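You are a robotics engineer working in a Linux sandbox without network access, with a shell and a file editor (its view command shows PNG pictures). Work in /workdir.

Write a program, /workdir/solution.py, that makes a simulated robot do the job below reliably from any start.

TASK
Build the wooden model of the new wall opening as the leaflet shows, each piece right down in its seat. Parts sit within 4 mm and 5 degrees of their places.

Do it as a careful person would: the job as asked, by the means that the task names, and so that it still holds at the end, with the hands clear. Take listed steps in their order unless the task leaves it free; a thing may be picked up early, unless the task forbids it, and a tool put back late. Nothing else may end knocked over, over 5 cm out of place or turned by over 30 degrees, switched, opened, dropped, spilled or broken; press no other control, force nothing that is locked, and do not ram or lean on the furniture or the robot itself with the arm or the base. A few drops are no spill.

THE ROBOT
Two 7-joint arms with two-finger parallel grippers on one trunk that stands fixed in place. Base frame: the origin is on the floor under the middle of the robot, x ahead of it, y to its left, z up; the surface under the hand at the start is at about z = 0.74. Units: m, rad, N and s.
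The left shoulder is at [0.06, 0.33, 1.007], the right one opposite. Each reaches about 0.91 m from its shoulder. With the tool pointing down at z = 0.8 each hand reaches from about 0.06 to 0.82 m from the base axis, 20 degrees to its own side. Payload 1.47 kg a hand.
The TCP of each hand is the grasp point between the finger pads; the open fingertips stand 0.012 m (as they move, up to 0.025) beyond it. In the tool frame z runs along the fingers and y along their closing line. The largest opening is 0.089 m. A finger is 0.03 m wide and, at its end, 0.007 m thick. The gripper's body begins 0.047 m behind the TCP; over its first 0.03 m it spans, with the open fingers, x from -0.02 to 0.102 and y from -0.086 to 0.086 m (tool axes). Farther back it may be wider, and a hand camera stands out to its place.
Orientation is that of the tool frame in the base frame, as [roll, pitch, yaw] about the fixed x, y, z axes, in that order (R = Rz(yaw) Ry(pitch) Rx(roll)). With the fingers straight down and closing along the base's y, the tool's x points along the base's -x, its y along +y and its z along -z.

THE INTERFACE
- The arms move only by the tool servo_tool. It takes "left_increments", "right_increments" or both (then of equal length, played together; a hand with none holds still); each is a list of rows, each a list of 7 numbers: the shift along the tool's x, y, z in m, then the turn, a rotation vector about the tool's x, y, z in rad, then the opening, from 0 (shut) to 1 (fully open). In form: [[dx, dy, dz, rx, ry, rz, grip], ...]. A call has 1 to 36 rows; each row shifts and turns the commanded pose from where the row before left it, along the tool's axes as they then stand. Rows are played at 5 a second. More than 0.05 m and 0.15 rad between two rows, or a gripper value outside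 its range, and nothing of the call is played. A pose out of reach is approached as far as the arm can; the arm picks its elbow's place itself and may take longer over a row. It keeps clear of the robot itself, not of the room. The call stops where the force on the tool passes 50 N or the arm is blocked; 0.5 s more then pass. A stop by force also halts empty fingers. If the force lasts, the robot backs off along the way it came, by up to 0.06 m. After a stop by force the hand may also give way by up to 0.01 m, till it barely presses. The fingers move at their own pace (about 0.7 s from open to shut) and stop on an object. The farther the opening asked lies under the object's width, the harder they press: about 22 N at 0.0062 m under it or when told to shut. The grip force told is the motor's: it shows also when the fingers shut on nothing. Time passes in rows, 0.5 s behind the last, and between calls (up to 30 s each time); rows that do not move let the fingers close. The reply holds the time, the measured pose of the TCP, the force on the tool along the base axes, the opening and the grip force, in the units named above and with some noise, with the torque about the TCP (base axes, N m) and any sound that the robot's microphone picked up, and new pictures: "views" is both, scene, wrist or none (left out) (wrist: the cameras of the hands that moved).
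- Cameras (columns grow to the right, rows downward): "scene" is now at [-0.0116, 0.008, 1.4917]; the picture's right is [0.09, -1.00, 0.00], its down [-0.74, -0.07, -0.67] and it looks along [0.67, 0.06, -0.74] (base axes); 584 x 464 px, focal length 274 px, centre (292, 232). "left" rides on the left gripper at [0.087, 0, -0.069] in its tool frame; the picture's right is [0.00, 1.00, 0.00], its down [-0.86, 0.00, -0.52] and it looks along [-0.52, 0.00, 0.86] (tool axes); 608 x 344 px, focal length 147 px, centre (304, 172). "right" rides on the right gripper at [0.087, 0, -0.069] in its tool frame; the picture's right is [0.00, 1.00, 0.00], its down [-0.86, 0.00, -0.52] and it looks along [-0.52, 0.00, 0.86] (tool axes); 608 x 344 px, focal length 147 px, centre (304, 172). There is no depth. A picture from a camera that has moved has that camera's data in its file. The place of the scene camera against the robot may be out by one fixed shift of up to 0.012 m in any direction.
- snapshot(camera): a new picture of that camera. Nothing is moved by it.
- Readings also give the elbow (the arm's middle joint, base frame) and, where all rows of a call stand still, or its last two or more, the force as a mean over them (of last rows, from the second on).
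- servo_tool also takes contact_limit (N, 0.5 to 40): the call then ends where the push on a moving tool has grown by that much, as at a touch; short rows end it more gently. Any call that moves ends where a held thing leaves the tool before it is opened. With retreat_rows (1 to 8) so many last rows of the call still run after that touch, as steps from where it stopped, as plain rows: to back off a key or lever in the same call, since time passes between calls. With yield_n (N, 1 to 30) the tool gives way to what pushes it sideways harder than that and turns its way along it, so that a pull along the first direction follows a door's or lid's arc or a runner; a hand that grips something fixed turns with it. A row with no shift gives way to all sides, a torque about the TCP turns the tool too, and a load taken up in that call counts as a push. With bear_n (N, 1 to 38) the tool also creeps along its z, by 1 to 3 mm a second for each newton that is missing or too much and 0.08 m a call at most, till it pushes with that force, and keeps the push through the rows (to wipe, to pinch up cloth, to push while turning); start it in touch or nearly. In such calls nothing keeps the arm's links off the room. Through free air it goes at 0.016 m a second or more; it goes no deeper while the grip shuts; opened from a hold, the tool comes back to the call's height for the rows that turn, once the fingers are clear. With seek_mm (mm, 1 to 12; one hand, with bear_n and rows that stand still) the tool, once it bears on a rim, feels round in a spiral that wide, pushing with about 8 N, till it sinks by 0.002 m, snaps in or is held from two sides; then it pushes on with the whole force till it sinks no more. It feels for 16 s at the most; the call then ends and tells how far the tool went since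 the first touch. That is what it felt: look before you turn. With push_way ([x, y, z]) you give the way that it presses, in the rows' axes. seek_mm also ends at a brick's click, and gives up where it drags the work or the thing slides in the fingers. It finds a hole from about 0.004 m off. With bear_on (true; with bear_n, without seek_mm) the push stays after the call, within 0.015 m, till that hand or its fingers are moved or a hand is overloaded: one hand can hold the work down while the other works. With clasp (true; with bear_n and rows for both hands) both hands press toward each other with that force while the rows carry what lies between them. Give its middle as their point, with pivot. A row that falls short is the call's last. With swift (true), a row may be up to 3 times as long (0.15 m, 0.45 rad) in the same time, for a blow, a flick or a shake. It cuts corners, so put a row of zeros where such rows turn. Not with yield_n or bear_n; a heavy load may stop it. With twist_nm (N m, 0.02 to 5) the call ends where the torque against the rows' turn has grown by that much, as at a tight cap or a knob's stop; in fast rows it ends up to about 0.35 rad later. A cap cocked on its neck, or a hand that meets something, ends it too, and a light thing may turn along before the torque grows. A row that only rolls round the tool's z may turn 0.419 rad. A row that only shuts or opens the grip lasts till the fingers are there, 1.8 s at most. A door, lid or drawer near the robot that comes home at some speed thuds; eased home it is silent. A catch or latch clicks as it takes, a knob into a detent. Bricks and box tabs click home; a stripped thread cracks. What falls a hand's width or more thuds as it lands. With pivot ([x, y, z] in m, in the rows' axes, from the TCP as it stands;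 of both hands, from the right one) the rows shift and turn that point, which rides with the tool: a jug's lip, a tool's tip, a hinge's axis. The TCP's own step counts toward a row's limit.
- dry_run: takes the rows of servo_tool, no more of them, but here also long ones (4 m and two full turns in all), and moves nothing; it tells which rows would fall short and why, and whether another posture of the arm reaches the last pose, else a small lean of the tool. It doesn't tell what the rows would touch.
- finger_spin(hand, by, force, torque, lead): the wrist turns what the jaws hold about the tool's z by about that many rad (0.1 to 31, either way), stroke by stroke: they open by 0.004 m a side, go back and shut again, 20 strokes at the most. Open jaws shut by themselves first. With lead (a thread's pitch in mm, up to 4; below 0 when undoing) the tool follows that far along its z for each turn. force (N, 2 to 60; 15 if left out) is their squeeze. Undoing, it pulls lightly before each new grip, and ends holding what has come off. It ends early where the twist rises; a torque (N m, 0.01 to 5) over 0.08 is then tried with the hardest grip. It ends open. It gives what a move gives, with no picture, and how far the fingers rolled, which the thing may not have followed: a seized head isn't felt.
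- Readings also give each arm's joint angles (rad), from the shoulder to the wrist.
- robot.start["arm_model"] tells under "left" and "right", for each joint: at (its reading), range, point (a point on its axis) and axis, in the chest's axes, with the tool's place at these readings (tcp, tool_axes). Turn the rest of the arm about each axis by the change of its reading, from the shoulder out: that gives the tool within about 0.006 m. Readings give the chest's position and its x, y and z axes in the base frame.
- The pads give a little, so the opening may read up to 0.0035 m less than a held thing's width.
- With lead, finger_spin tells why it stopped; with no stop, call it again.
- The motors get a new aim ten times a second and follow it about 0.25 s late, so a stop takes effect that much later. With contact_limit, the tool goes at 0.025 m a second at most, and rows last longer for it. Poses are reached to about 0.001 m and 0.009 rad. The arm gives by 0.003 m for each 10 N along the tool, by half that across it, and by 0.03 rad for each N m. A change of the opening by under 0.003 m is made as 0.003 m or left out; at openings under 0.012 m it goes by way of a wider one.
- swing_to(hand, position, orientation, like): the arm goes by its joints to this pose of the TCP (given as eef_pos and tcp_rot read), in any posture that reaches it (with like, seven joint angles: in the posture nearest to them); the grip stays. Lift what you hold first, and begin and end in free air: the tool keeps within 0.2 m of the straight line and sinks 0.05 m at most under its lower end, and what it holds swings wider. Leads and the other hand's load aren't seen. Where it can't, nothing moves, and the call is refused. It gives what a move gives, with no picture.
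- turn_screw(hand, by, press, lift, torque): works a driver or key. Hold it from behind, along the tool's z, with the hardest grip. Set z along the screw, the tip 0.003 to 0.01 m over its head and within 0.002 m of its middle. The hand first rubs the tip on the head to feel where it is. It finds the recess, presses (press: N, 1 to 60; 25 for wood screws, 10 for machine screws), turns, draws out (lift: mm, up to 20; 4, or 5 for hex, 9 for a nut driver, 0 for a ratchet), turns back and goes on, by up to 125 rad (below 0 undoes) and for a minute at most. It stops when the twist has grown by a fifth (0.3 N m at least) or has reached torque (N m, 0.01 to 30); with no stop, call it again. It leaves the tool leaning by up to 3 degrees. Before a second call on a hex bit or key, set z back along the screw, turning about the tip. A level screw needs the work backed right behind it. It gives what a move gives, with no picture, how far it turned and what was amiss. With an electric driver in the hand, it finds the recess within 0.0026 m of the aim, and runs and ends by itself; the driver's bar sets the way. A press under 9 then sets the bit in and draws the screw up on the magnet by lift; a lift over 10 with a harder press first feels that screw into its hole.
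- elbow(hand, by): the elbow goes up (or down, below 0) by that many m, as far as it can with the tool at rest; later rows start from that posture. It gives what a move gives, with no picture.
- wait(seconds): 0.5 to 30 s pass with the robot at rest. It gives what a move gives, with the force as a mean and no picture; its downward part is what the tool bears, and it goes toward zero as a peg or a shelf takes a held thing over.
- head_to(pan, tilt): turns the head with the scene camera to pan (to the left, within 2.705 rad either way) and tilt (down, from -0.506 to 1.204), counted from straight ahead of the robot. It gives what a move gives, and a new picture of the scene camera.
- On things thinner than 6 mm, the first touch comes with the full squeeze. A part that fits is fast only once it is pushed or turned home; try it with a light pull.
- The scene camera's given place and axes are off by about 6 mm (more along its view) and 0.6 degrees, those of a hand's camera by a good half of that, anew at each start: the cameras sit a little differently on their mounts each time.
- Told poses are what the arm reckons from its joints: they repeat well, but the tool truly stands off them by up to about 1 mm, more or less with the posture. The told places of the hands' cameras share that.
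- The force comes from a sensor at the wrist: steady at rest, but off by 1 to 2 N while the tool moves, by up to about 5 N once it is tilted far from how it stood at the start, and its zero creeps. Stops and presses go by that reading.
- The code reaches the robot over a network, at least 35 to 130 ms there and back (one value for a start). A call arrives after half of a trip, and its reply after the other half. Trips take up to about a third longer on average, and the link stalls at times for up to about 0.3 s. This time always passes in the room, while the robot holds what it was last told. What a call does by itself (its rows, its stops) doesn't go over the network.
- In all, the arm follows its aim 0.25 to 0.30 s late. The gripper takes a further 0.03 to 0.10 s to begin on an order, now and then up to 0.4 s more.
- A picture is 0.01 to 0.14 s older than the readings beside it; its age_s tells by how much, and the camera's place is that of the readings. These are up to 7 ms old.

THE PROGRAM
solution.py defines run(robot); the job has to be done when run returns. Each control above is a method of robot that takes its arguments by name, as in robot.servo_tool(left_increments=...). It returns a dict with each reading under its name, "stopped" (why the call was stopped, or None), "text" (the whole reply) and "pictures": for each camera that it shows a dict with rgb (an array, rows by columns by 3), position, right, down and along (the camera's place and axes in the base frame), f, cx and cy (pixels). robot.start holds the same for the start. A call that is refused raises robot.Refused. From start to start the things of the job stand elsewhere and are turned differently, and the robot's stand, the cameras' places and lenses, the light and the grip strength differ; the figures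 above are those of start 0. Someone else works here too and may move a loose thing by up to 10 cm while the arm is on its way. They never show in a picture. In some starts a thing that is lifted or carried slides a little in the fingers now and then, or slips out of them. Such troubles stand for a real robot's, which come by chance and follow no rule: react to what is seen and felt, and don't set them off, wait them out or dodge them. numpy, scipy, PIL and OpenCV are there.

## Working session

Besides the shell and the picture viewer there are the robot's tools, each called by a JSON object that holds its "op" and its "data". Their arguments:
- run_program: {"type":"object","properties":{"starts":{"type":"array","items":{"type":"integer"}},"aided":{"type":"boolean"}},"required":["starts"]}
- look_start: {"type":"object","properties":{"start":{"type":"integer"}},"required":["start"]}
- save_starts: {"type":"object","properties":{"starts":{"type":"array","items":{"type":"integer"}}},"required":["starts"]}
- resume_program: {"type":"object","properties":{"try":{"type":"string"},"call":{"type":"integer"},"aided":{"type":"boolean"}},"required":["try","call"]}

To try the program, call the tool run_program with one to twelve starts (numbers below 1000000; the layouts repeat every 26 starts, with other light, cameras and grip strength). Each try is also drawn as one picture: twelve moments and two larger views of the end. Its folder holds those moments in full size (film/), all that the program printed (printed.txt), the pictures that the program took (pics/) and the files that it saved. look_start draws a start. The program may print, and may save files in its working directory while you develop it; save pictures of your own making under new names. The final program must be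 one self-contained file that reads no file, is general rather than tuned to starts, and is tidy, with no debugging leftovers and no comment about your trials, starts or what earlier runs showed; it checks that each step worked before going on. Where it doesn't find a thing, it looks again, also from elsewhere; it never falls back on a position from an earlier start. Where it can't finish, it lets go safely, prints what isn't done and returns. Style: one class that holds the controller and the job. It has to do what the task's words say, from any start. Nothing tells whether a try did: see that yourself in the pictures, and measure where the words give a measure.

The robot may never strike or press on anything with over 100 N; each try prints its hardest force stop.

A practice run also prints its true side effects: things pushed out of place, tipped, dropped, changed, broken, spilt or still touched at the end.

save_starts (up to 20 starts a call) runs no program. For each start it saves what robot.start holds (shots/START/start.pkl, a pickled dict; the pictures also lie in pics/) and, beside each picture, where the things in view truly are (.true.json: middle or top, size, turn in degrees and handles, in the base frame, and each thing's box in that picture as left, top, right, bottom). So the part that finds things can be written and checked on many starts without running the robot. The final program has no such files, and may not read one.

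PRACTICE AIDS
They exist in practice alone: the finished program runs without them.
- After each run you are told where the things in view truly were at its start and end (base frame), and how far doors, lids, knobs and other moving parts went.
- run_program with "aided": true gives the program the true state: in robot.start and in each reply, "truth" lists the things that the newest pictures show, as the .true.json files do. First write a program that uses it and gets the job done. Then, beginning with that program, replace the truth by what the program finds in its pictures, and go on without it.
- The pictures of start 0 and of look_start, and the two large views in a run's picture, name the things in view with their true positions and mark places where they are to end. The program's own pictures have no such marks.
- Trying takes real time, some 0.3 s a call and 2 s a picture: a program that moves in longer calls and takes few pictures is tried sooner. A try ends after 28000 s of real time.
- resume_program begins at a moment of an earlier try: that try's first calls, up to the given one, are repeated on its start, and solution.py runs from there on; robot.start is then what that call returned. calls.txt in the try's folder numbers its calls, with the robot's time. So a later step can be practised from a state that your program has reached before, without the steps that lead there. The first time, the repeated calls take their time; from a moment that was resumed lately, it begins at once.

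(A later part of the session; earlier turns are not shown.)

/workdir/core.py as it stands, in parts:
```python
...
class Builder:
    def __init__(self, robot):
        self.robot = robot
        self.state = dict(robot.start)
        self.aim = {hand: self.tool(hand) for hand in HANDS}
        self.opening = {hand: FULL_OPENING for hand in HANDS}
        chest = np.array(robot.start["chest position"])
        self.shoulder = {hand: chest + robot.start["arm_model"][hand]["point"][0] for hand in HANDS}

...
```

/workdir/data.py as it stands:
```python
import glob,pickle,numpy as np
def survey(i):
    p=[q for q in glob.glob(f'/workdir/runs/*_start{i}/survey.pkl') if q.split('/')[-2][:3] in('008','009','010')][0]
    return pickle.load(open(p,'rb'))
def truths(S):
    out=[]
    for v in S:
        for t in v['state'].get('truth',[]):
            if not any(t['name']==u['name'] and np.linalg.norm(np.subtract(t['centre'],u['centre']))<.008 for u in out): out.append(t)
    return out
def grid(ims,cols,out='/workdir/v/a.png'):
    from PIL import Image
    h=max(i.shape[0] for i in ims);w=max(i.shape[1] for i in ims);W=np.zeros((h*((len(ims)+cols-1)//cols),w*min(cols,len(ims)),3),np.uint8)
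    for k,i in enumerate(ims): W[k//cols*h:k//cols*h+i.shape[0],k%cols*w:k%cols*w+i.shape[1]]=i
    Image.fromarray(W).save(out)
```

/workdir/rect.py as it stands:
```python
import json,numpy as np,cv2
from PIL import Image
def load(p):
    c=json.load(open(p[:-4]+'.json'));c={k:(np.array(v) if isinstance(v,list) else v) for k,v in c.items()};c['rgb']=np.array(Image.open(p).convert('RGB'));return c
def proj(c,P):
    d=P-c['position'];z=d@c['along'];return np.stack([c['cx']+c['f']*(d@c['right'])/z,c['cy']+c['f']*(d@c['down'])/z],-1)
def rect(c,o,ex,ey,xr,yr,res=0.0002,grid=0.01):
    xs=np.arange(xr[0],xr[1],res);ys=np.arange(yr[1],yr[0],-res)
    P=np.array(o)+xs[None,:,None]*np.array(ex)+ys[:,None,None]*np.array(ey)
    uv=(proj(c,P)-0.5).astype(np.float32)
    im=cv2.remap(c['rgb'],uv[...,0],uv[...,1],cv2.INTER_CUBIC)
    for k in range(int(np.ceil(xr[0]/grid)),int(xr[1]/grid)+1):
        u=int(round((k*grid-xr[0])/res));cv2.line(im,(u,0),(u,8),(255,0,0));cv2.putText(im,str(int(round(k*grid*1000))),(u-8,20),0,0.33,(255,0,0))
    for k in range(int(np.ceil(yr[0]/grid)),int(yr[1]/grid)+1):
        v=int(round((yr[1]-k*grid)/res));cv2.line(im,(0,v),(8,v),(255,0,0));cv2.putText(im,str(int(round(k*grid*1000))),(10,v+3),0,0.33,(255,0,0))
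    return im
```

{"op": "run_program", "data": {"starts": [4], "aided": true}}

```text
start 4: the program ran to its end; ended at 95 s after 61 calls; force stops 0; side effects: none; picture: runs/011_start4/film.png
truly, at the start (base frame, m): model floor and wall middle [0.853, -0.118, 0.859], turned 38.0 degrees; long model stud middle [0.721, -0.497, 0.849], turned -112.0 degrees; long model stud middle [0.745, -0.438, 0.849], turned -112.0 degrees; long model stud middle [0.669, -0.476, 0.849], turned -112.0 degrees; long model stud middle [0.694, -0.417, 0.849], turned -112.0 degrees; model jack stud middle [0.618, -0.455, 0.814], turned -112.0 degrees; model jack stud middle [0.642, -0.396, 0.814], turned -112.0 degrees; short model stud middle [0.566, -0.434, 0.771], turned -112.0 degrees; short model stud middle [0.59, -0.374, 0.771], turned -112.0 degrees; short model stud middle [0.538, -0.353, 0.771], turned -112.0 degrees; model header middle [0.731, 0.207, 0.754], turned -89.0 degrees; model top plate middle [0.447, -0.172, 0.756], turned 140.0 degrees; model joist middle [0.526, 0.283, 0.751], turned 80.0 degrees; model joist middle [0.571, 0.145, 0.751], turned 89.0 degrees; model joist middle [0.558, -0.002, 0.751], turned -98.0 degrees; model joist middle [0.514, 0.199, 0.751], turned -110.0 degrees
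truly, at the end (base frame, m): model floor and wall middle [0.81, -0.122, 0.859], turned 35.0 degrees; long model stud middle [0.721, -0.497, 0.849], turned -112.0 degrees; long model stud middle [0.745, -0.438, 0.849], turned -112.0 degrees; long model stud middle [0.669, -0.476, 0.849], turned -112.0 degrees; long model stud middle [0.694, -0.417, 0.849], turned -112.0 degrees; model jack stud middle [0.618, -0.455, 0.814], turned -112.0 degrees; model jack stud middle [0.642, -0.396, 0.814], turned -112.0 degrees; short model stud middle [0.566, -0.434, 0.771], turned -112.0 degrees; short model stud middle [0.59, -0.374, 0.771], turned -112.0 degrees; short model stud middle [0.538, -0.353, 0.771], turned -112.0 degrees; model header middle [0.731, 0.207, 0.754], turned -89.0 degrees; model top plate middle [0.447, -0.172, 0.756], turned 140.0 degrees; model joist middle [0.526, 0.283, 0.751], turned 80.0 degrees; model joist middle [0.571, 0.145, 0.751], turned 89.0 degrees; model joist middle [0.558, -0.002, 0.751], turned -98.0 degrees; model joist middle [0.514, 0.199, 0.751], turned -110.0 degrees
None
model [0.853, -0.118, 0.859] 38.0 0 [0.74, 0.978]
at [-0.1, 0.4, 0.6] [-0.03, -0.02, 0.01] 0.06 [-46.  -48.9   5.6] None
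shut [-3.9, 4.3, 1.4] [0.43, 0.04, 0.68] 0.0279 [-48.5 -43.6   5.7] None
up [-6.4, 3.8, 1.1] [0.21, 0.13, 0.64] 0.0279 [-48.2 -43.9   4.2] None
up [-2.5, 5.0, -2.0] [0.12, 0.06, 0.61] 0.0279 [-48.2 -44.    2.8] None
up [-2.2, 3.8, -3.2] [0.32, 0.03, 0.77] 0.0279 [-48.3 -44.5   1.3] None
up [-2.0, 4.5, -4.1] [-0.06, 0.04, 0.55] 0.0279 [-48.3 -44.5  -0.2] None
up [-0.8, 3.7, -6.3] [0.16, 0.07, 0.59] 0.0279 [-47.9 -45.   -1.7] None
model [0.855, -0.121, 0.859] 39.0 0 [0.74, 0.978]
((-0.03, 0, 0), 0) [3.2, 2.3, -7.9] [0.15, -0.02, 0.53] 0.0267 [-46.4 -44.1  -2. ] None
((-0.03, 0, 0), 0) [4.4, 0.7, -7.4] [0.21, 0.13, -0.03] 0.0261 [-45.4 -43.9  -3. ] None
model [0.807, -0.14, 0.859] 31.0 0 [0.74, 0.978]
((0, 0.03, 0), 0) [-3.1, -4.1, -6.3] [0.07, 0.11, -0.66] 0.0264 [-43.9 -47.5  -3.1] None
((0, 0.03, 0), 0) [-3.6, -4.9, -5.2] [0.03, 0.21, -0.68] 0.0276 [-40.4 -47.4  -3.2] None
model [0.811, -0.102, 0.859] 26.0 0 [0.74, 0.978]
((0, -0.03, 0), 0) [1.9, 0.5, -9.3] [0.16, 0.18, -0.31] 0.0261 [-42.7 -43.7  -3.4] None
((0, -0.03, 0), 0) [1.3, 2.9, -11.6] [0.03, 0.14, 0.65] 0.0261 [-46.2 -40.5  -2.4] None
model [0.803, -0.129, 0.859] 34.0 0 [0.74, 0.978]
((0, 0, 0), 0.3) [-0.6, -3.2, -9.0] [-0.01, 0.29, -0.73] 0.0297 [-45.8 -46.6  -0.2] None
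((0, 0, 0), 0.3) [-3.2, -4.2, -7.6] [0.11, 0.4, -0.49] 0.0324 [-46.2 -46.1  -0.2] None
model [0.803, -0.125, 0.859] 34.0 0 [0.74, 0.978]
((0, 0, 0), -0.3) [-4.3, -1.7, -7.8] [-0.06, 0.22, 0.02] 0.0279 [-46.9 -43.2   0.5] None
((0, 0, 0), -0.3) [-2.7, 0.5, -7.1] [0.03, 0.23, 0.48] 0.0261 [-47.  -41.4   1.2] None
model [0.81, -0.122, 0.859] 35.0 0 [0.74, 0.978]
model [0.81, -0.122, 0.859] 35.0 0 [0.74, 0.978]
```

```bash
cd /workdir
python -c "
import pickle,numpy as np,cv2
from data import grid
from scipy.spatial.transform import Rotation as Rot
from rect import rect
S=pickle.load(open('runs/011_start4/hand.pkl','rb'))
ims=[]
for k in (0,2,4,6,8):
    v=S[k];c={a:(np.array(b) if isinstance(b,(list,tuple)) else b) for a,b in v['pic'].items()};s=v['state']
    R=Rot.from_euler('xyz',s['left_tcp_rot']).as_matrix();print(s['left_opening'],s['left_eef_pos'],s['right_eef_pos'],c['position'])
    ex=R[:,1] if k<8 else R[:,0]
    ims.append(rect(c,s['left_eef_pos'],ex,-R[:,2],(-.12,.13),(-.04,.30),res=.0007,grid=.02))
grid(ims,5)
"
```

```text
0.0888 [0.3596, 0.1392, 1.08] [0.3599, -0.1598, 1.2205] [ 0.3611 -0.2535  1.2803]
0.0405 [0.3595, 0.1392, 1.08] [0.3599, -0.1598, 1.2205] [ 0.3611 -0.2536  1.2803]
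0.0405 [0.3598, 0.1395, 1.0796] [0.3599, -0.1598, 1.2205] [ 0.3611 -0.2536  1.2802]
0.0123 [0.3598, 0.1395, 1.0796] [0.3599, -0.1598, 1.2205] [ 0.3611 -0.2536  1.2802]
0.0405 [0.3602, 0.1395, 1.0798] [0.3599, -0.1598, 1.2205] [ 0.3611 -0.2536  1.2802]
```

View /workdir/v/a.png

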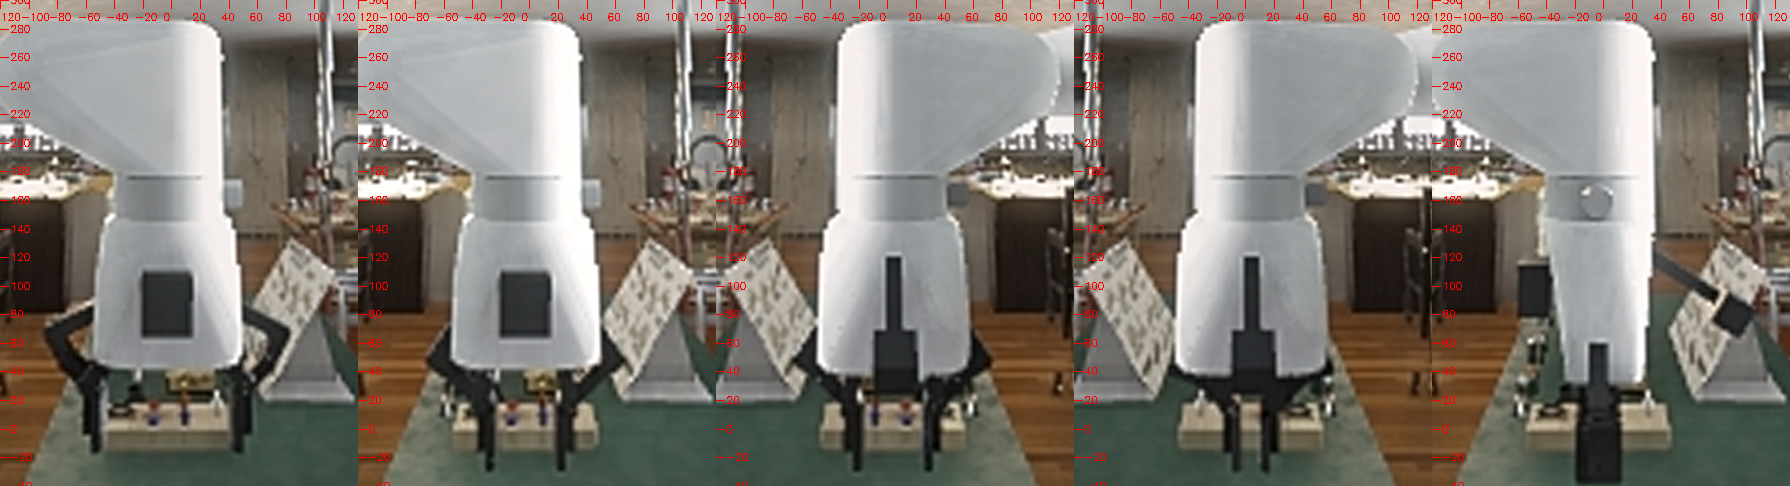

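```bash
cd /workdir
mkdir -p src && cat > src/a_math.py <<'E'
"""Builds the wooden framing model of the new wall opening, as its leaflet shows."""
import itertools
import math
from types import SimpleNamespace as Record

import cv2
import numpy as np
from scipy.spatial.transform import Rotation

MM = 0.001
HANDS = ("left", "right")
SIDE = {"left": 1.0, "right": -1.0}
FULL_OPENING = 0.089
FINGERS_DOWN = np.diag([1.0, -1.0, -1.0])


# Frames are 4 x 4 matrices.

def rotation(vector):
    return cv2.Rodrigues(np.asarray(vector, float))[0]


def rotvec(matrix):
    return Rotation.from_matrix(matrix).as_rotvec()


def pose(position=(0.0, 0.0, 0.0), matrix=None):
    result = np.eye(4)
    result[:3, 3] = position
    if matrix is not None:
        result[:3, :3] = matrix
    return result


def twisted(twist):
    return pose(twist[:3], rotation(twist[3:]))


def flat_pose(x, y, z, yaw=0.0):
    return pose((x, y, z), rotation((0.0, 0.0, yaw)))


def inverse(frame):
    back = frame[:3, :3].T
    return pose(-back @ frame[:3, 3], back)


def apply(frame, points):
    return np.asarray(points) @ frame[:3, :3].T + frame[:3, 3]


def shifted(frame, offset):
    return pose(offset) @ frame


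def raised(frame, height):
    return shifted(frame, (0.0, 0.0, height))


def wrap(angle):
    return (angle + math.pi) % (2 * math.pi) - math.pi


def yaw_of(frame):
    return math.atan2(frame[1, 0], frame[0, 0])


def distance(first, second):
    return float(np.linalg.norm(first[:3, 3] - second[:3, 3]))


def angle_between(first, second):
    return float(np.linalg.norm(rotvec(first[:3, :3].T @ second[:3, :3])))


def tool_pose(position, heading, tilt, roll=0.0):
    """Tool with its camera towards the heading and its fingers leaning that way by tilt, to the left by roll."""
    turn = rotation((0, 0, heading)) @ rotation((roll, 0, 0)) @ rotation((0, -tilt, 0))
    return pose(position, turn @ FINGERS_DOWN)


def lean_and_spin(frame):
    """Splits a tool's orientation into a lean from straight down and a spin about the fingers."""
    x, y, z = frame[:3, 2]
    size = math.hypot(x, y)
    lean = np.array([y, -x, 0.0]) * math.atan2(size, -z) / max(size, 1e-9)
    upright = rotation(-lean) @ frame[:3, 0]
    return lean, math.atan2(upright[1], upright[0])

E
cat > src/b_shapes.py <<'E'

# Shapes are given in mm, from the middle of a thing's underside. A box is (x0, x1, y0, y1, z0, z1).

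def outline(x0, x1, y0, y1, z):
    corners = [(x0, y0, z), (x1, y0, z), (x1, y1, z), (x0, y1, z)]
    return list(zip(corners, corners[1:] + corners[:1]))


def uprights(x0, x1, y0, y1, z0, z1):
    return [((x, y, z0), (x, y, z1)) for x in (x0, x1) for y in (y0, y1)]


def box_edges(x0, x1, y0, y1, z0, z1):
    return outline(x0, x1, y0, y1, z0) + outline(x0, x1, y0, y1, z1) + uprights(x0, x1, y0, y1, z0, z1)


def hole(x, y, z):
    return outline(x - 5.3, x + 5.3, y - 9.3, y + 9.3, z)


def notched_top(half_length, plain, notched, notch_back, z):
    """Outline of a top face with the six joist notches in one of its long sides."""
    corners = [(half_length, notched, z), (half_length, plain, z), (-half_length, plain, z), (-half_length, notched, z)]
    for x in NOTCHES:
        corners += [(x - 5.3, notched, z), (x - 5.3, notch_back, z), (x + 5.3, notch_back, z), (x + 5.3, notched, z)]
    return list(zip(corners, corners[1:] + corners[:1]))


def spread(low, high, pitch, margin=0.5):
    count = max(1, round((high - low) / pitch))
    return low + (high - low) * (np.arange(count) + margin) / (count - 1 + 2 * margin)


def shape(painted, edges):
    """Solid boxes, points on their faces with the paint there, and points along the visible edges."""
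    boxes = np.array([box for box, _ in painted], float).reshape(-1, 3, 2).transpose(0, 2, 1)
    spots, paints, points, ways = [], [], [], []
    for (low, high), (_, paint) in zip(boxes, painted):
        for axis, level in itertools.product(range(3), range(2)):
            grid = [spread(low[i], high[i], max(9, (high[i] - low[i]) / 12)) for i in range(3)]
            grid[axis] = [(low, high)[level][axis]]
            face = list(itertools.product(*grid))
            if min(np.delete(high - low, axis)) > 4:
                spots += face
                paints += [paint] * len(face)
    for start, end in np.array(edges, float):
        length = np.linalg.norm(end - start)
        for share in spread(0, length, min(max(3.5, length / 24), length / 2), 0.8) / length:
            points.append(start + share * (end - start))
            ways.append((end - start) / length)
    return Record(boxes=boxes * MM, low=boxes[:, 0].min(0) * MM, high=boxes[:, 1].max(0) * MM,
                  spots=np.array(spots) * MM, paints=np.array(paints), points=np.array(points) * MM, ways=np.array(ways))


def stud_shape(length, paint):
    edges = uprights(-5, 5, -9, 9, 6, length - 6) + outline(-3.5, 3.5, -7.5, 7.5, 0) + outline(-3.5, 3.5, -7.5, 7.5, length)
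    return shape([((-5, 5, -9, 9, 4, length - 4), paint), ((-3.5, 3.5, -7.5, 7.5, 0, length), paint)], edges)


NOTCHES = (-135, -81, -27, 27, 81, 135)
SHAPES = {
    "base": shape(
        [((-170, 170, -82, 82, 0, 37), "wood"), ((-170, 170, -82, -34, 37, 38), "wood"),
         ((-170, 170, -34, 56, 37, 38), "floor"), ((-170, 170, 56, 82, 38, 238), "white")],
        box_edges(-170, 170, -82, 82, 0, 38) + uprights(-170, 170, 56, 82, 38, 238)
        + notched_top(170, 82, 56, 68.3, 238) + [((-170, y, 38), (170, y, 38)) for y in (-34, 56)]
        + [edge for x in (-145, -88, -75, 75, 88, 145) for edge in hole(x, -50, 38)]),
    "rack": shape([((-56, 56, -135, 135, 0, 24), "wood")], box_edges(-56, 56, -135, 135, 0, 24)),
    "leaflet": shape([((-200, 200, 0, 100, 0, 4), "white")], outline(-200, 200, 0, 100, 0)),
    "plate": shape(
        [((-156.5, 156.5, -16, 16, 0, 19), "wood"), ((-156.5, 156.5, -16, 2, 19, 33), "red")],
        box_edges(-156.5, 156.5, -16, 16, 0, 19) + notched_top(156.5, -16, 2, -10.3, 33)),
    "header": shape(
        [((-82.7, 82.7, -14, 14, 0, 28), "orange")]
        + [((x, x + 6.8, y, y + 4.7, 0, 28), "orange") for x in (-89.5, 82.7) for y in (-14, 9.3)],
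        [((-89.5, y, z), (89.5, y, z)) for y in (-14, 14) for z in (0, 28)] + uprights(-89.5, 89.5, -14, 14, 0, 28)
        + [((x, -9.3, 28), (x, 9.3, 28)) for x in (-82.7, 82.7)]
        + [((x, y, 28), (x, y + 4.7, 28)) for x in (-89.5, 89.5) for y in (-14, 9.3)]
        + [edge for x in (-48, 0, 48) for edge in hole(x, 0, 28)]),
    "joist": shape([((-5, 5, -64, 64, 0, 22), "yellow")], box_edges(-5, 5, -64, 64, 0, 22)),
    "jack": stud_shape(140, "red"),
    "long": stud_shape(210, "wood"),
    "short": stud_shape(53, "wood"),
}
RACK_SLOTS = [("short", -32, -112)] + [(kind, x, y) for x in (-32, 32) for kind, y in
                                       (("short", -56), ("jack", 0), ("long", 56), ("long", 112))]
RACK_DEPTH = 4 * MM

# How far a pose may be off before a fit: shifts (m) and turns (rad) along the thing's own axes.
ON_TABLE = np.array([0.01, 0.01, 1e-4, 1e-4, 1e-4, 0.1])
MOUNT_ERROR = np.array([0.003, 0.003, 0.004, 0.007, 0.007, 0.007])


def fingertip(opening):
    """How far the fingertips stand beyond the grasp point."""
    return math.sqrt(0.0547 ** 2 - (opening / 2 - 0.0095) ** 2) - 0.03


def finger_boxes(opening):
    inner, tip = opening / 2, fingertip(opening)
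    right = np.array([[(-0.017, inner - 0.001, tip - 0.06), (0.017, inner + 0.009, tip + 0.001)],
                      [(-0.017, inner - 0.001, tip - 0.06), (0.017, inner + 0.016, tip - 0.03)],
                      [(-0.013, inner - 0.004, -0.08), (0.013, 0.056 + 0.37 * opening, tip - 0.045)]])
    left = np.sort(right * (1, -1, 1), axis=1)
    return np.concatenate([right, left, [[(-0.03, -0.055, -0.15), (0.031, 0.055, -0.044)]]])


def blocked(points, eye, frame, boxes):
    """Which points have one of the boxes between them and the eye."""
    back = inverse(frame)
    starts = apply(back, points)[:, None]
    ways = apply(back, eye) - starts
    ways = np.where(np.abs(ways) < 1e-9, 1e-9, ways)
    first, second = (boxes[:, 0] + 2e-4 - starts) / ways, (boxes[:, 1] - 2e-4 - starts) / ways
    enter, leave = np.minimum(first, second).max(2), np.maximum(first, second).min(2)
    return ((enter < leave) & (leave > 0) & (enter < 1)).any(1)


def sample(image, pixels):
    pixels = np.asarray(pixels, np.float32)
    return cv2.remap(image, pixels[..., 0], pixels[..., 1], cv2.INTER_CUBIC, borderMode=cv2.BORDER_REPLICATE)


def nearest_edges(image, pixels, normals, reach):
    """Offset along each normal to the nearest strong change of colour, and a weight for its strength."""
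    steps = np.arange(-reach - 0.75, reach + 0.76, 0.25)
    profile = sample(image, pixels[:, None] + steps[:, None] * normals[:, None])
    slope = np.linalg.norm(profile[:, 4:] - profile[:, :-4], axis=2)
    contrast = slope / (np.linalg.norm(profile[:, 4:] + profile[:, :-4], axis=2) / 2 + 0.03)
    peak = (slope[:, 1:-1] >= slope[:, :-2]) & (slope[:, 1:-1] > slope[:, 2:])
    merit = peak * np.minimum(contrast[:, 1:-1], 0.5) * np.exp(-1.5 * (steps[3:-3] / reach) ** 2)
    rows, best = np.arange(len(pixels)), merit.argmax(1) + 1
    before, top, after = slope[rows, best - 1], slope[rows, best], slope[rows, best + 1]
    offset = steps[best + 2] + 0.125 * (before - after) / np.minimum(before - 2 * top + after, -1e-9)
    found = merit.max(1) > 0
    return np.where(found, offset, 0.0), found * np.clip((contrast[rows, best] - 0.06) / 0.2, 0, 1)

E
cat > src/c_see.py <<'E'

class Builder:
    def __init__(self, robot):
        self.robot = robot
        self.state = dict(robot.start)
        self.aim = {hand: self.tool(hand) for hand in HANDS}
        self.opening = {hand: FULL_OPENING for hand in HANDS}
        chest = np.array(robot.start["chest position"])
        self.shoulder = {hand: chest + robot.start["arm_model"][hand]["point"][0] for hand in HANDS}
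        self.mount = {hand: np.zeros(6) for hand in HANDS}
        self.table = 0.74
        self.things = []

    # ---- what is where

    def add(self, kind, local, parent=None):
        """A thing stands on the table (no parent), in another thing, or in a hand (given by its name)."""
        thing = Record(kind=kind, shape=SHAPES[kind], local=local, parent=parent, seat=None, number=len(self.things))
        self.things.append(thing)
        return thing

    def anchor(self, parent):
        if parent is None:
            return pose((0.0, 0.0, self.table))
        return self.tool(parent) if parent in HANDS else self.frame(parent)

    def frame(self, thing):
        return self.anchor(thing.parent) @ thing.local

    def attach(self, thing, parent, frame):
        thing.parent, thing.local = parent, inverse(self.anchor(parent)) @ frame

    def tool(self, hand):
        turn = Rotation.from_euler("xyz", self.state[hand + "_tcp_rot"])
        return pose(self.state[hand + "_eef_pos"], turn.as_matrix())

    # ---- seeing

    def view_of(self, hand, picture):
        axes = np.array([picture["right"], picture["down"], picture["along"]], float).T
        return Record(hand=hand, image=(np.asarray(picture["rgb"], np.float32) / 255) ** 2.2,
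                      told=pose(picture["position"], Rotation.from_matrix(axes).as_matrix()), focal=picture["f"],
                      middle=np.array([picture["cx"], picture["cy"]]) - 0.5,
                      tool=self.tool(hand), fingers=finger_boxes(self.state[hand + "_opening"]))

    def camera(self, view):
        return view.told @ twisted(self.mount[view.hand])

    def project(self, view, points):
        seen = apply(inverse(self.camera(view)), points)
        return seen[..., :2] / np.maximum(seen[..., 2:], 1e-3) * view.focal + view.middle, seen

    def visible(self, view, points):
        pixels, seen = self.project(view, points)
        height, width = view.image.shape[:2]
        result = (seen[:, 2] > 0.02) & (pixels > 3).all(1) & (pixels < (width - 4, height - 4)).all(1)
        eye = self.camera(view)[:3, 3]
        for frame, boxes in [(view.tool, view.fingers)] + [(self.frame(t), t.shape.boxes) for t in self.things]:
            result[result] = ~blocked(points[result], eye, frame, boxes)
        return result

    def edge_terms(self, view, thing, pivot, reach):
        """Gaps (px) from a thing's edges to those in a picture, with weights and slopes by its twist and the camera's."""
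        frame = self.frame(thing)
        points = apply(frame, thing.shape.points)
        keep = self.visible(view, points)
        points, ways = points[keep], thing.shape.ways[keep] @ frame[:3, :3].T
        pixels, seen = self.project(view, points)
        along = self.project(view, points + ways * 1e-4)[0] - pixels
        size = np.linalg.norm(along, axis=1)
        normals = along[:, ::-1] * (1, -1) / np.maximum(size, 1e-9)[:, None]
        gaps, weights = nearest_edges(view.image, pixels, normals, reach) if keep.any() else (size, size)
        pull = np.c_[normals, -(normals * seen[:, :2]).sum(1) / seen[:, 2]] * view.focal / seen[:, 2:]
        own = pull @ self.camera(view)[:3, :3].T @ frame[:3, :3]
        share = np.clip(size / 0.04, 0, 1)
        return Record(gaps=gaps, weights=weights * share, share=share,
                      by_thing=np.c_[own, np.cross(thing.shape.points[keep] - pivot, own)],
                      by_camera=-np.c_[pull, np.cross(seen, pull)])

    def fit(self, views, things, leeway, reaches=(3, 2, 1.5), pivot=(0.0, 0.0, 0.0), calibrate=False):
        """Moves things (and the cameras on their mounts) till their edges lie on those in the pictures."""
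        count = 6 * len(things)
        starts = [thing.local for thing in things]
        values = np.concatenate([np.zeros(count)] + [self.mount[hand] for hand in HANDS])
        stiffness = np.r_[np.tile(leeway, len(things)), np.tile(MOUNT_ERROR, 2)] ** -2.0
        free = slice(None) if calibrate else slice(count)
        for reach in reaches:
            terms, slopes = [], []
            for view, (index, thing) in itertools.product(views, enumerate(things)):
                terms.append(self.edge_terms(view, thing, pivot, reach))
                slopes.append(np.zeros((len(terms[-1].gaps), count + 12)))
                camera = count + 6 * HANDS.index(view.hand)
                slopes[-1][:, 6 * index:6 * index + 6] = terms[-1].by_thing
                slopes[-1][:, camera:camera + 6] = terms[-1].by_camera
            slopes = np.concatenate(slopes)[:, free]
            gaps, strength, share = (np.concatenate([vars(t)[key] for t in terms]) for key in ("gaps", "weights", "share"))
            step = np.zeros(slopes.shape[1])
            for _ in range(6):
                weights = 2.0 * strength / (1 + ((gaps - slopes @ step) / (reach / 4)) ** 2)
                normal = slopes.T @ (slopes * weights[:, None]) + np.diag(stiffness[free])
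                step = np.linalg.solve(normal, slopes.T @ (weights * gaps) - (stiffness * values)[free])
            values[free] += step
            for index, thing in enumerate(things):
                thing.local = starts[index] @ pose(pivot) @ twisted(values[6 * index:6 * index + 6]) @ inverse(pose(pivot))
            self.mount = dict(zip(HANDS, values[count:].reshape(2, 6).copy()))
        return float((strength * (np.abs(gaps - slopes @ step) < 0.7)).sum() / (share.sum() + 4))

E
cat > off.py <<'E'
import glob,numpy as np,cv2,pickle,math,sys,time
from types import SimpleNamespace as NS
from data import *
src=''.join(open(f).read() for f in sorted(glob.glob('/workdir/src/*.py')))
exec(compile(src,'SRC','exec'),globals())
open('/workdir/v/src.py','w').write(src)
np.set_printoptions(precision=2,suppress=True,linewidth=170)
KIND={'model floor and wall':'base','long model stud':'long','model jack stud':'jack','short model stud':'short','model header':'header','model top plate':'plate','model joist':'joist'}
def builder(i):
    return Builder(NS(start=pickle.load(open(f'/workdir/shots/{i%26}/start.pkl','rb'))))
def views(b,S):
    V=[]
    for v in S:
        if v['cam']!='scene': b.state.update(v['state']);V.append(b.view_of(v['cam'],v['pic']))
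    return V
def seed(b,T):
    st=[t for t in T if 'stud' in t['name']]
    for t in T:
        if t['name'] in KIND and t not in st: b.add(KIND[t['name']],flat_pose(*t['centre'][:2],0,math.radians(t['yaw'])))
    j=[t for t in st if 'jack' in t['name']];c=np.mean([t['centre'] for t in j],0)
    r=b.add('rack',flat_pose(c[0],c[1],0,math.radians(j[0]['yaw'])))
    for k,x,y in RACK_SLOTS: b.add(k,pose((x*MM,y*MM,RACK_DEPTH)),r)
def draw(b,v,s=2,things=None):
    im=cv2.resize((np.clip(v.image,0,1)**(1/2.2)*255).astype(np.uint8),None,fx=s,fy=s,interpolation=cv2.INTER_CUBIC)
    for t in things or b.things:
        P=apply(b.frame(t),t.shape.points);P=P[b.visible(v,P)]
        for u in b.project(v,P)[0]: cv2.circle(im,tuple(int(x) for x in np.round((u+.5)*s-.5)),1 if s>2 else 0,(0,255,255),-1)
    return im
E
cat > t1.py <<'E'
from off import *
stats={}
for i in range(26):
    b=builder(i);S=survey(i);V=views(b,S);seed(b,truths(S));F=[t for t in b.things if t.parent is None];L=[t.local for t in F];t0=time.time()
    q=b.fit(V,F,ON_TABLE,(4,3,3,2,2,1.5),calibrate=True)
    d=np.array([t.local[:2,3]-l[:2,3] for t,l in zip(F,L)])*1000
    print(i,len(F),'%.2f %.1fs'%(q,time.time()-t0),d.mean(0),d.std(0),b.mount['left']*1000,b.mount['right']*1000)
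    for v in V:
        g=np.array([(x,y,.74) for x in np.arange(.2,.9,.01) for y in np.arange(-.4,.5,.01)]);g=g[b.visible(v,g)]
        tone=np.log(v.image+.003);tb=np.median(sample(tone,b.project(v,g)[0][None])[0],0)
        stats.setdefault('tb',[]).append(tb[None])
        stats.setdefault('table',[]).append(sample(tone,b.project(v,g)[0][None])[0][::10]-tb)
        for t in b.things:
            P=apply(b.frame(t),t.shape.spots);k=b.visible(v,P)
            if k.any():
                c=sample(tone,b.project(v,P[k])[0][None])[0]-tb
                for p in set(t.shape.paints[k]): stats.setdefault(t.kind+p,[]).append(c[t.shape.paints[k]==p])
    if i==3:
        ims=[]
        for v in V[:2]:
            im=draw(b,v,1);ims.append(im)
            uv=np.stack(np.meshgrid(np.arange(608),np.arange(344)),-1).reshape(-1,2);P=apply(b.camera(v),np.c_[(uv-v.middle)/v.focal,np.ones(len(uv))]*.2)
            m=blocked(P,b.camera(v)[:3,3],v.tool,v.fingers).reshape(344,608);im[m,1]//=2
        grid(ims,2)
for k,c in stats.items():
    c=np.concatenate(c);f=np.c_[c[:,0]-c[:,1],c[:,2]-c[:,1],c[:,1]]
    print(k,*[np.percentile(f[:,j],(5,25,50,75,95)) for j in range(3)])
pickle.dump(stats,open('v/stats.pkl','wb'))
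E
python t1.py
```

```text
0 9 0.89 0.5s [ 2.01 -1.34] [0.41 0.53] [-1.03 -4.    1.83 -2.67 -7.84 -2.28] [ 1.01 -2.03 -0.81  1.56 -3.02  1.08]
1 8 0.90 0.4s [ 2.91 -0.51] [0.58 0.58] [ 1.33 -2.4  -3.86  2.29  2.78  1.57] [ 0.51 -5.16  2.31  2.58 -0.94  6.97]
2 9 0.92 0.5s [-0.26  0.4 ] [0.41 0.46] [ 0.76  1.58  1.02 -1.4  -0.13 -5.46] [ 2.17 -4.03  2.13  0.76 -3.51 -2.96]
3 8 0.92 0.4s [2.01 0.62] [0.4 0.3] [ 0.8  -1.68 -2.62 -2.52  5.96  0.5 ] [-0.4  -2.78 -2.8   1.96 -0.4  -7.69]
4 8 0.87 0.4s [1.24 1.36] [0.29 0.38] [ 0.43 -0.36 -3.5   1.52 -0.45  4.42] [ 1.07 -1.84 -1.2  -2.57  4.44 -0.83]
5 9 0.92 0.5s [-1.73  1.24] [0.38 0.2 ] [ 0.56 -1.62 -7.79 -2.12 -2.91 -2.63] [ 0.56 -1.2   5.06  0.22 -3.48 -1.06]
6 8 0.87 0.4s [ 4.78 -1.16] [0.78 0.25] [ 1.09 -3.18  3.87  5.13 -4.57 -4.31] [ 0.84 -7.34  4.8   0.45 -4.45 -5.24]
7 8 0.88 0.4s [-0.6 -1.2] [0.57 2.86] [ 1.93  0.56 -2.77  5.27  7.41 -4.7 ] [ 2.68 -5.04  3.51 -1.01  2.59  2.85]
8 9 0.92 0.5s [ 4. -2.] [0.3 0.4] [ 2.07 -4.6  -1.3   3.9   1.16  6.47] [ 2.01 -7.04 -4.29  2.08 -2.25 -2.65]
9 9 0.93 0.5s [ 2.64 -0.07] [0.34 0.38] [-0.46 -1.82  0.44  2.59 -4.21  6.14] [-2.87  0.06  0.84 -2.32  2.02  5.53]
10 8 0.70 0.4s [ 1.17 -2.96] [0.39 0.5 ] [-8.84 -2.42  3.9   5.6  23.21  0.73] [ 1.68 -4.89  2.2  -6.09 -3.54  5.  ]
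11 8 0.92 0.4s [0.89 1.79] [0.4 0.3] [-3.48  0.81 -1.19 -5.36 -3.24  2.78] [ 3.18 -1.19 -1.75 -0.03  2.96 -3.54]
12 9 0.89 0.4s [ 0.03 -0.42] [0.58 0.31] [ 1.46 -5.75 -4.27 -1.84 -6.09 -2.62] [ 0.93  1.79 -0.89 -5.14 -0.7  -9.99]
13 9 0.89 0.4s [2.81 0.71] [0.38 0.22] [ 2.74 -0.12 -3.51  0.64 -5.88  1.96] [-2.66  1.23 -0.93 -4.04  1.78  3.  ]
14 8 0.92 0.4s [ 1.46 -1.39] [0.37 0.24] [ 3.79 -3.29  3.    7.15 -5.92  2.56] [ 1.53 -5.69  0.53  2.5  -1.76 -3.87]
15 8 0.90 0.4s [ 0.54 -0.48] [0.33 1.22] [-4.47 -1.73  0.26  5.43 -3.27  1.7 ] [ 1.46 -0.89  3.25  1.63  5.19 -0.42]
16 8 0.89 0.4s [-0.28  0.23] [0.5  0.41] [ 0.31 -0.03  0.88  7.67  2.27  4.65] [ 1.54  0.93  8.62  1.93 -0.68 -3.67]
17 9 0.89 0.5s [-1.76  0.12] [0.62 2.49] [ 0.74  0.4  -0.08  0.53  9.04  0.91] [-4.11  0.74  4.77 -4.87  5.5   5.63]
18 8 0.86 0.4s [1.29 1.61] [0.5  0.43] [-0.58 -1.55  2.1  -0.2   2.32 15.24] [-1.99  2.71  3.   -6.74  3.57  1.62]
19 8 0.92 0.4s [3.05 0.99] [0.4  0.33] [-0.14 -6.46 -5.54 -1.04 -7.91  4.02] [-1.65 -1.04  1.41  2.12 -2.45  3.65]
20 9 0.88 0.5s [ 5.56 -2.61] [0.8  0.58] [ 3.96 -7.44  1.58 -6.98 -9.    0.99] [ 5.2  -3.5   5.46 -5.76 -1.03 -2.18]
21 8 0.91 0.4s [2.31 0.71] [0.33 0.34] [-0.35  0.04 -8.14  2.23  4.78  2.05] [-1.22 -1.42 -0.3   1.49  6.01 -1.58]
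22 8 0.91 0.4s [-4.7   0.71] [0.41 0.21] [-0.29 -0.3   3.8   0.42  1.85 -7.2 ] [ 0.34  4.67 -0.35 -5.83  2.49  2.69]
23 8 0.86 0.4s [ 9.41 -2.74] [0.4  0.49] [ 1.37 -9.07  1.25  3.54 -4.93 -2.22] [  3.66 -12.4   -3.09  -3.06   8.09   5.43]
24 8 0.90 0.4s [4.11 0.03] [0.42 0.4 ] [ 4.09 -0.14  3.48  5.6  -0.3  -0.21] [ 1.83  1.19  3.18  4.14 -2.68 -6.26]
25 9 0.89 0.4s [0.83 0.18] [0.58 0.29] [ 2.63  2.34 -2.89  5.45 -2.15  0.01] [-1.15 -4.82 -6.61 -2.03  2.81  1.99]
tb [0.25 0.32 0.37 0.42 0.48] [-0.51 -0.41 -0.34 -0.3  -0.22] [-3.52 -3.12 -2.74 -2.45 -2.19]
table [-0.36 -0.06 -0.01  0.03  0.12] [-0.3  -0.04  0.02  0.08  0.28] [-1.   -0.36 -0.    0.3   1.59]
basewhite [-0.56 -0.42 -0.38 -0.33 -0.27] [0.21 0.29 0.34 0.39 0.48] [0.88 1.32 1.88 2.27 2.68]
basewood [-0.31 -0.21 -0.15 -0.09  0.01] [-0.41 -0.27 -0.19 -0.05  0.2 ] [-0.14  0.53  1.08  1.63  2.12]
basefloor [0.08 0.24 0.29 0.33 0.37] [-0.9  -0.82 -0.74 -0.63 -0.32] [-0.49 -0.07  0.21  0.66  1.3 ]
headerorange [0.12 0.31 0.38 0.46 0.64] [-1.26 -1.02 -0.87 -0.68 -0.28] [-1.77 -0.46  0.23  0.8   1.5 ]
platered [-0.01  0.18  0.31  0.38  0.47] [-0.4  -0.28 -0.21 -0.14 -0.02] [-0.7   0.06  0.43  0.72  1.04]
platewood [-0.29 -0.23 -0.17 -0.07  0.23] [-0.2  -0.1  -0.04  0.01  0.1 ] [-0.79  0.23  0.73  1.15  1.69]
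joistyellow [-0.27 -0.22 -0.17 -0.12 -0.04] [-0.74 -0.51 -0.39 -0.31 -0.19] [-0.3   0.42  1.11  1.81  2.22]
rackwood [-0.3  -0.26 -0.23 -0.2  -0.12] [-0.17 -0.08 -0.04  0.01  0.09] [0.27 1.17 1.5  1.73 2.08]
shortwood [-0.3  -0.26 -0.21 -0.18 -0.12] [-0.25 -0.15 -0.09 -0.02  0.06] [0.53 1.08 1.44 1.79 2.19]
jackred [0.02 0.29 0.42 0.52 0.62] [-0.57 -0.43 -0.33 -0.23 -0.08] [-0.63 -0.02  0.39  0.75  1.25]
longwood [-0.33 -0.28 -0.24 -0.19 -0.11] [-0.26 -0.11 -0.04  0.03  0.15] [0.75 1.41 1.78 2.06 2.41]
```

View /workdir/v/a.png

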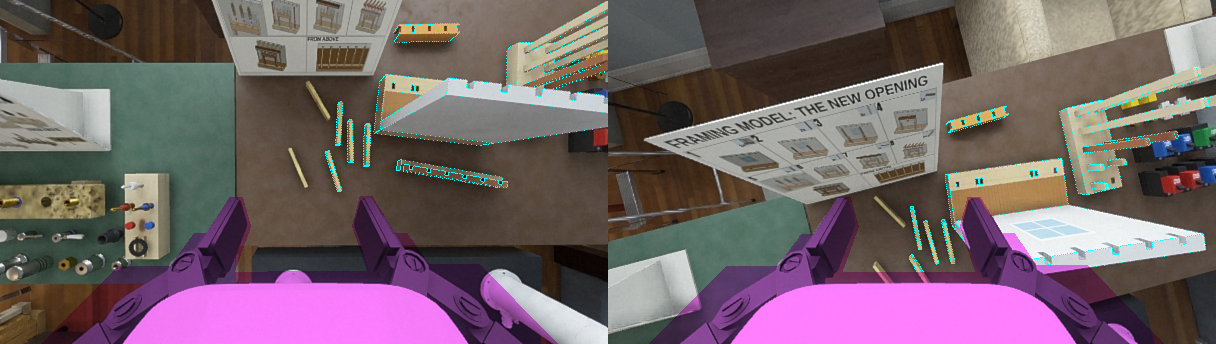

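```bash
cd /workdir && cat > t2.py <<'E'
from off import *
S=survey(0)
def ray(k,u):
    c=S[k]['pic'];d=np.array(c['along'])+np.array(c['right'])*(u[0]-c['cx'])/c['f']+np.array(c['down'])*(u[1]-c['cy'])/c['f'];return np.array(c['position']),d/np.linalg.norm(d)
def tri(*a):
    A=0;B=0
    for k,u in a: p,d=ray(k,u);M=np.eye(3)-np.outer(d,d);A=A+M;B=B+M@p
    return np.linalg.solve(A,B)*1000
def gr(k,u):
    p,d=ray(k,u);return (p+d*(.74-p[2])/d[2])*1000
print('TL',tri((2,(1.4,138.6)),(0,(130.7,127.9))),'TR',tri((2,(291.4,52.1)),(4,(95.7,48.6))),tri((2,(291.4,52.1)),(0,(250.7,125))))
print('BR',gr(2,(312.9,166.4)),gr(4,(176.4,155.7)),tri((2,(312.9,166.4)),(4,(176.4,155.7))),'BL',gr(2,(186.4,202.9)),gr(0,(146.4,210)))
print('stand',gr(4,(202.9,165)),gr(4,(214.3,107.9)))
ims=[]
for i in (0,4,10,15,19,24):
    S=survey(i);ims.append(cv2.resize(S[4]['pic']['rgb'][0:230,0:290],None,fx=2,fy=2,interpolation=cv2.INTER_CUBIC))
grid(ims,3)
E
python t2.py
```

```text
TL [913.45 576.46 996.41] TR [ 915.16  137.86 1009.33] [ 908.82  142.32 1015.39]
BR [766.64 130.11 740.  ] [785.5  225.49 740.  ] [775.39 136.91 838.35] BL [753.94 548.52 740.  ] [761.   571.32 740.  ]
stand [773.48 134.54 740.  ] [964.03 143.55 740.  ]
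```

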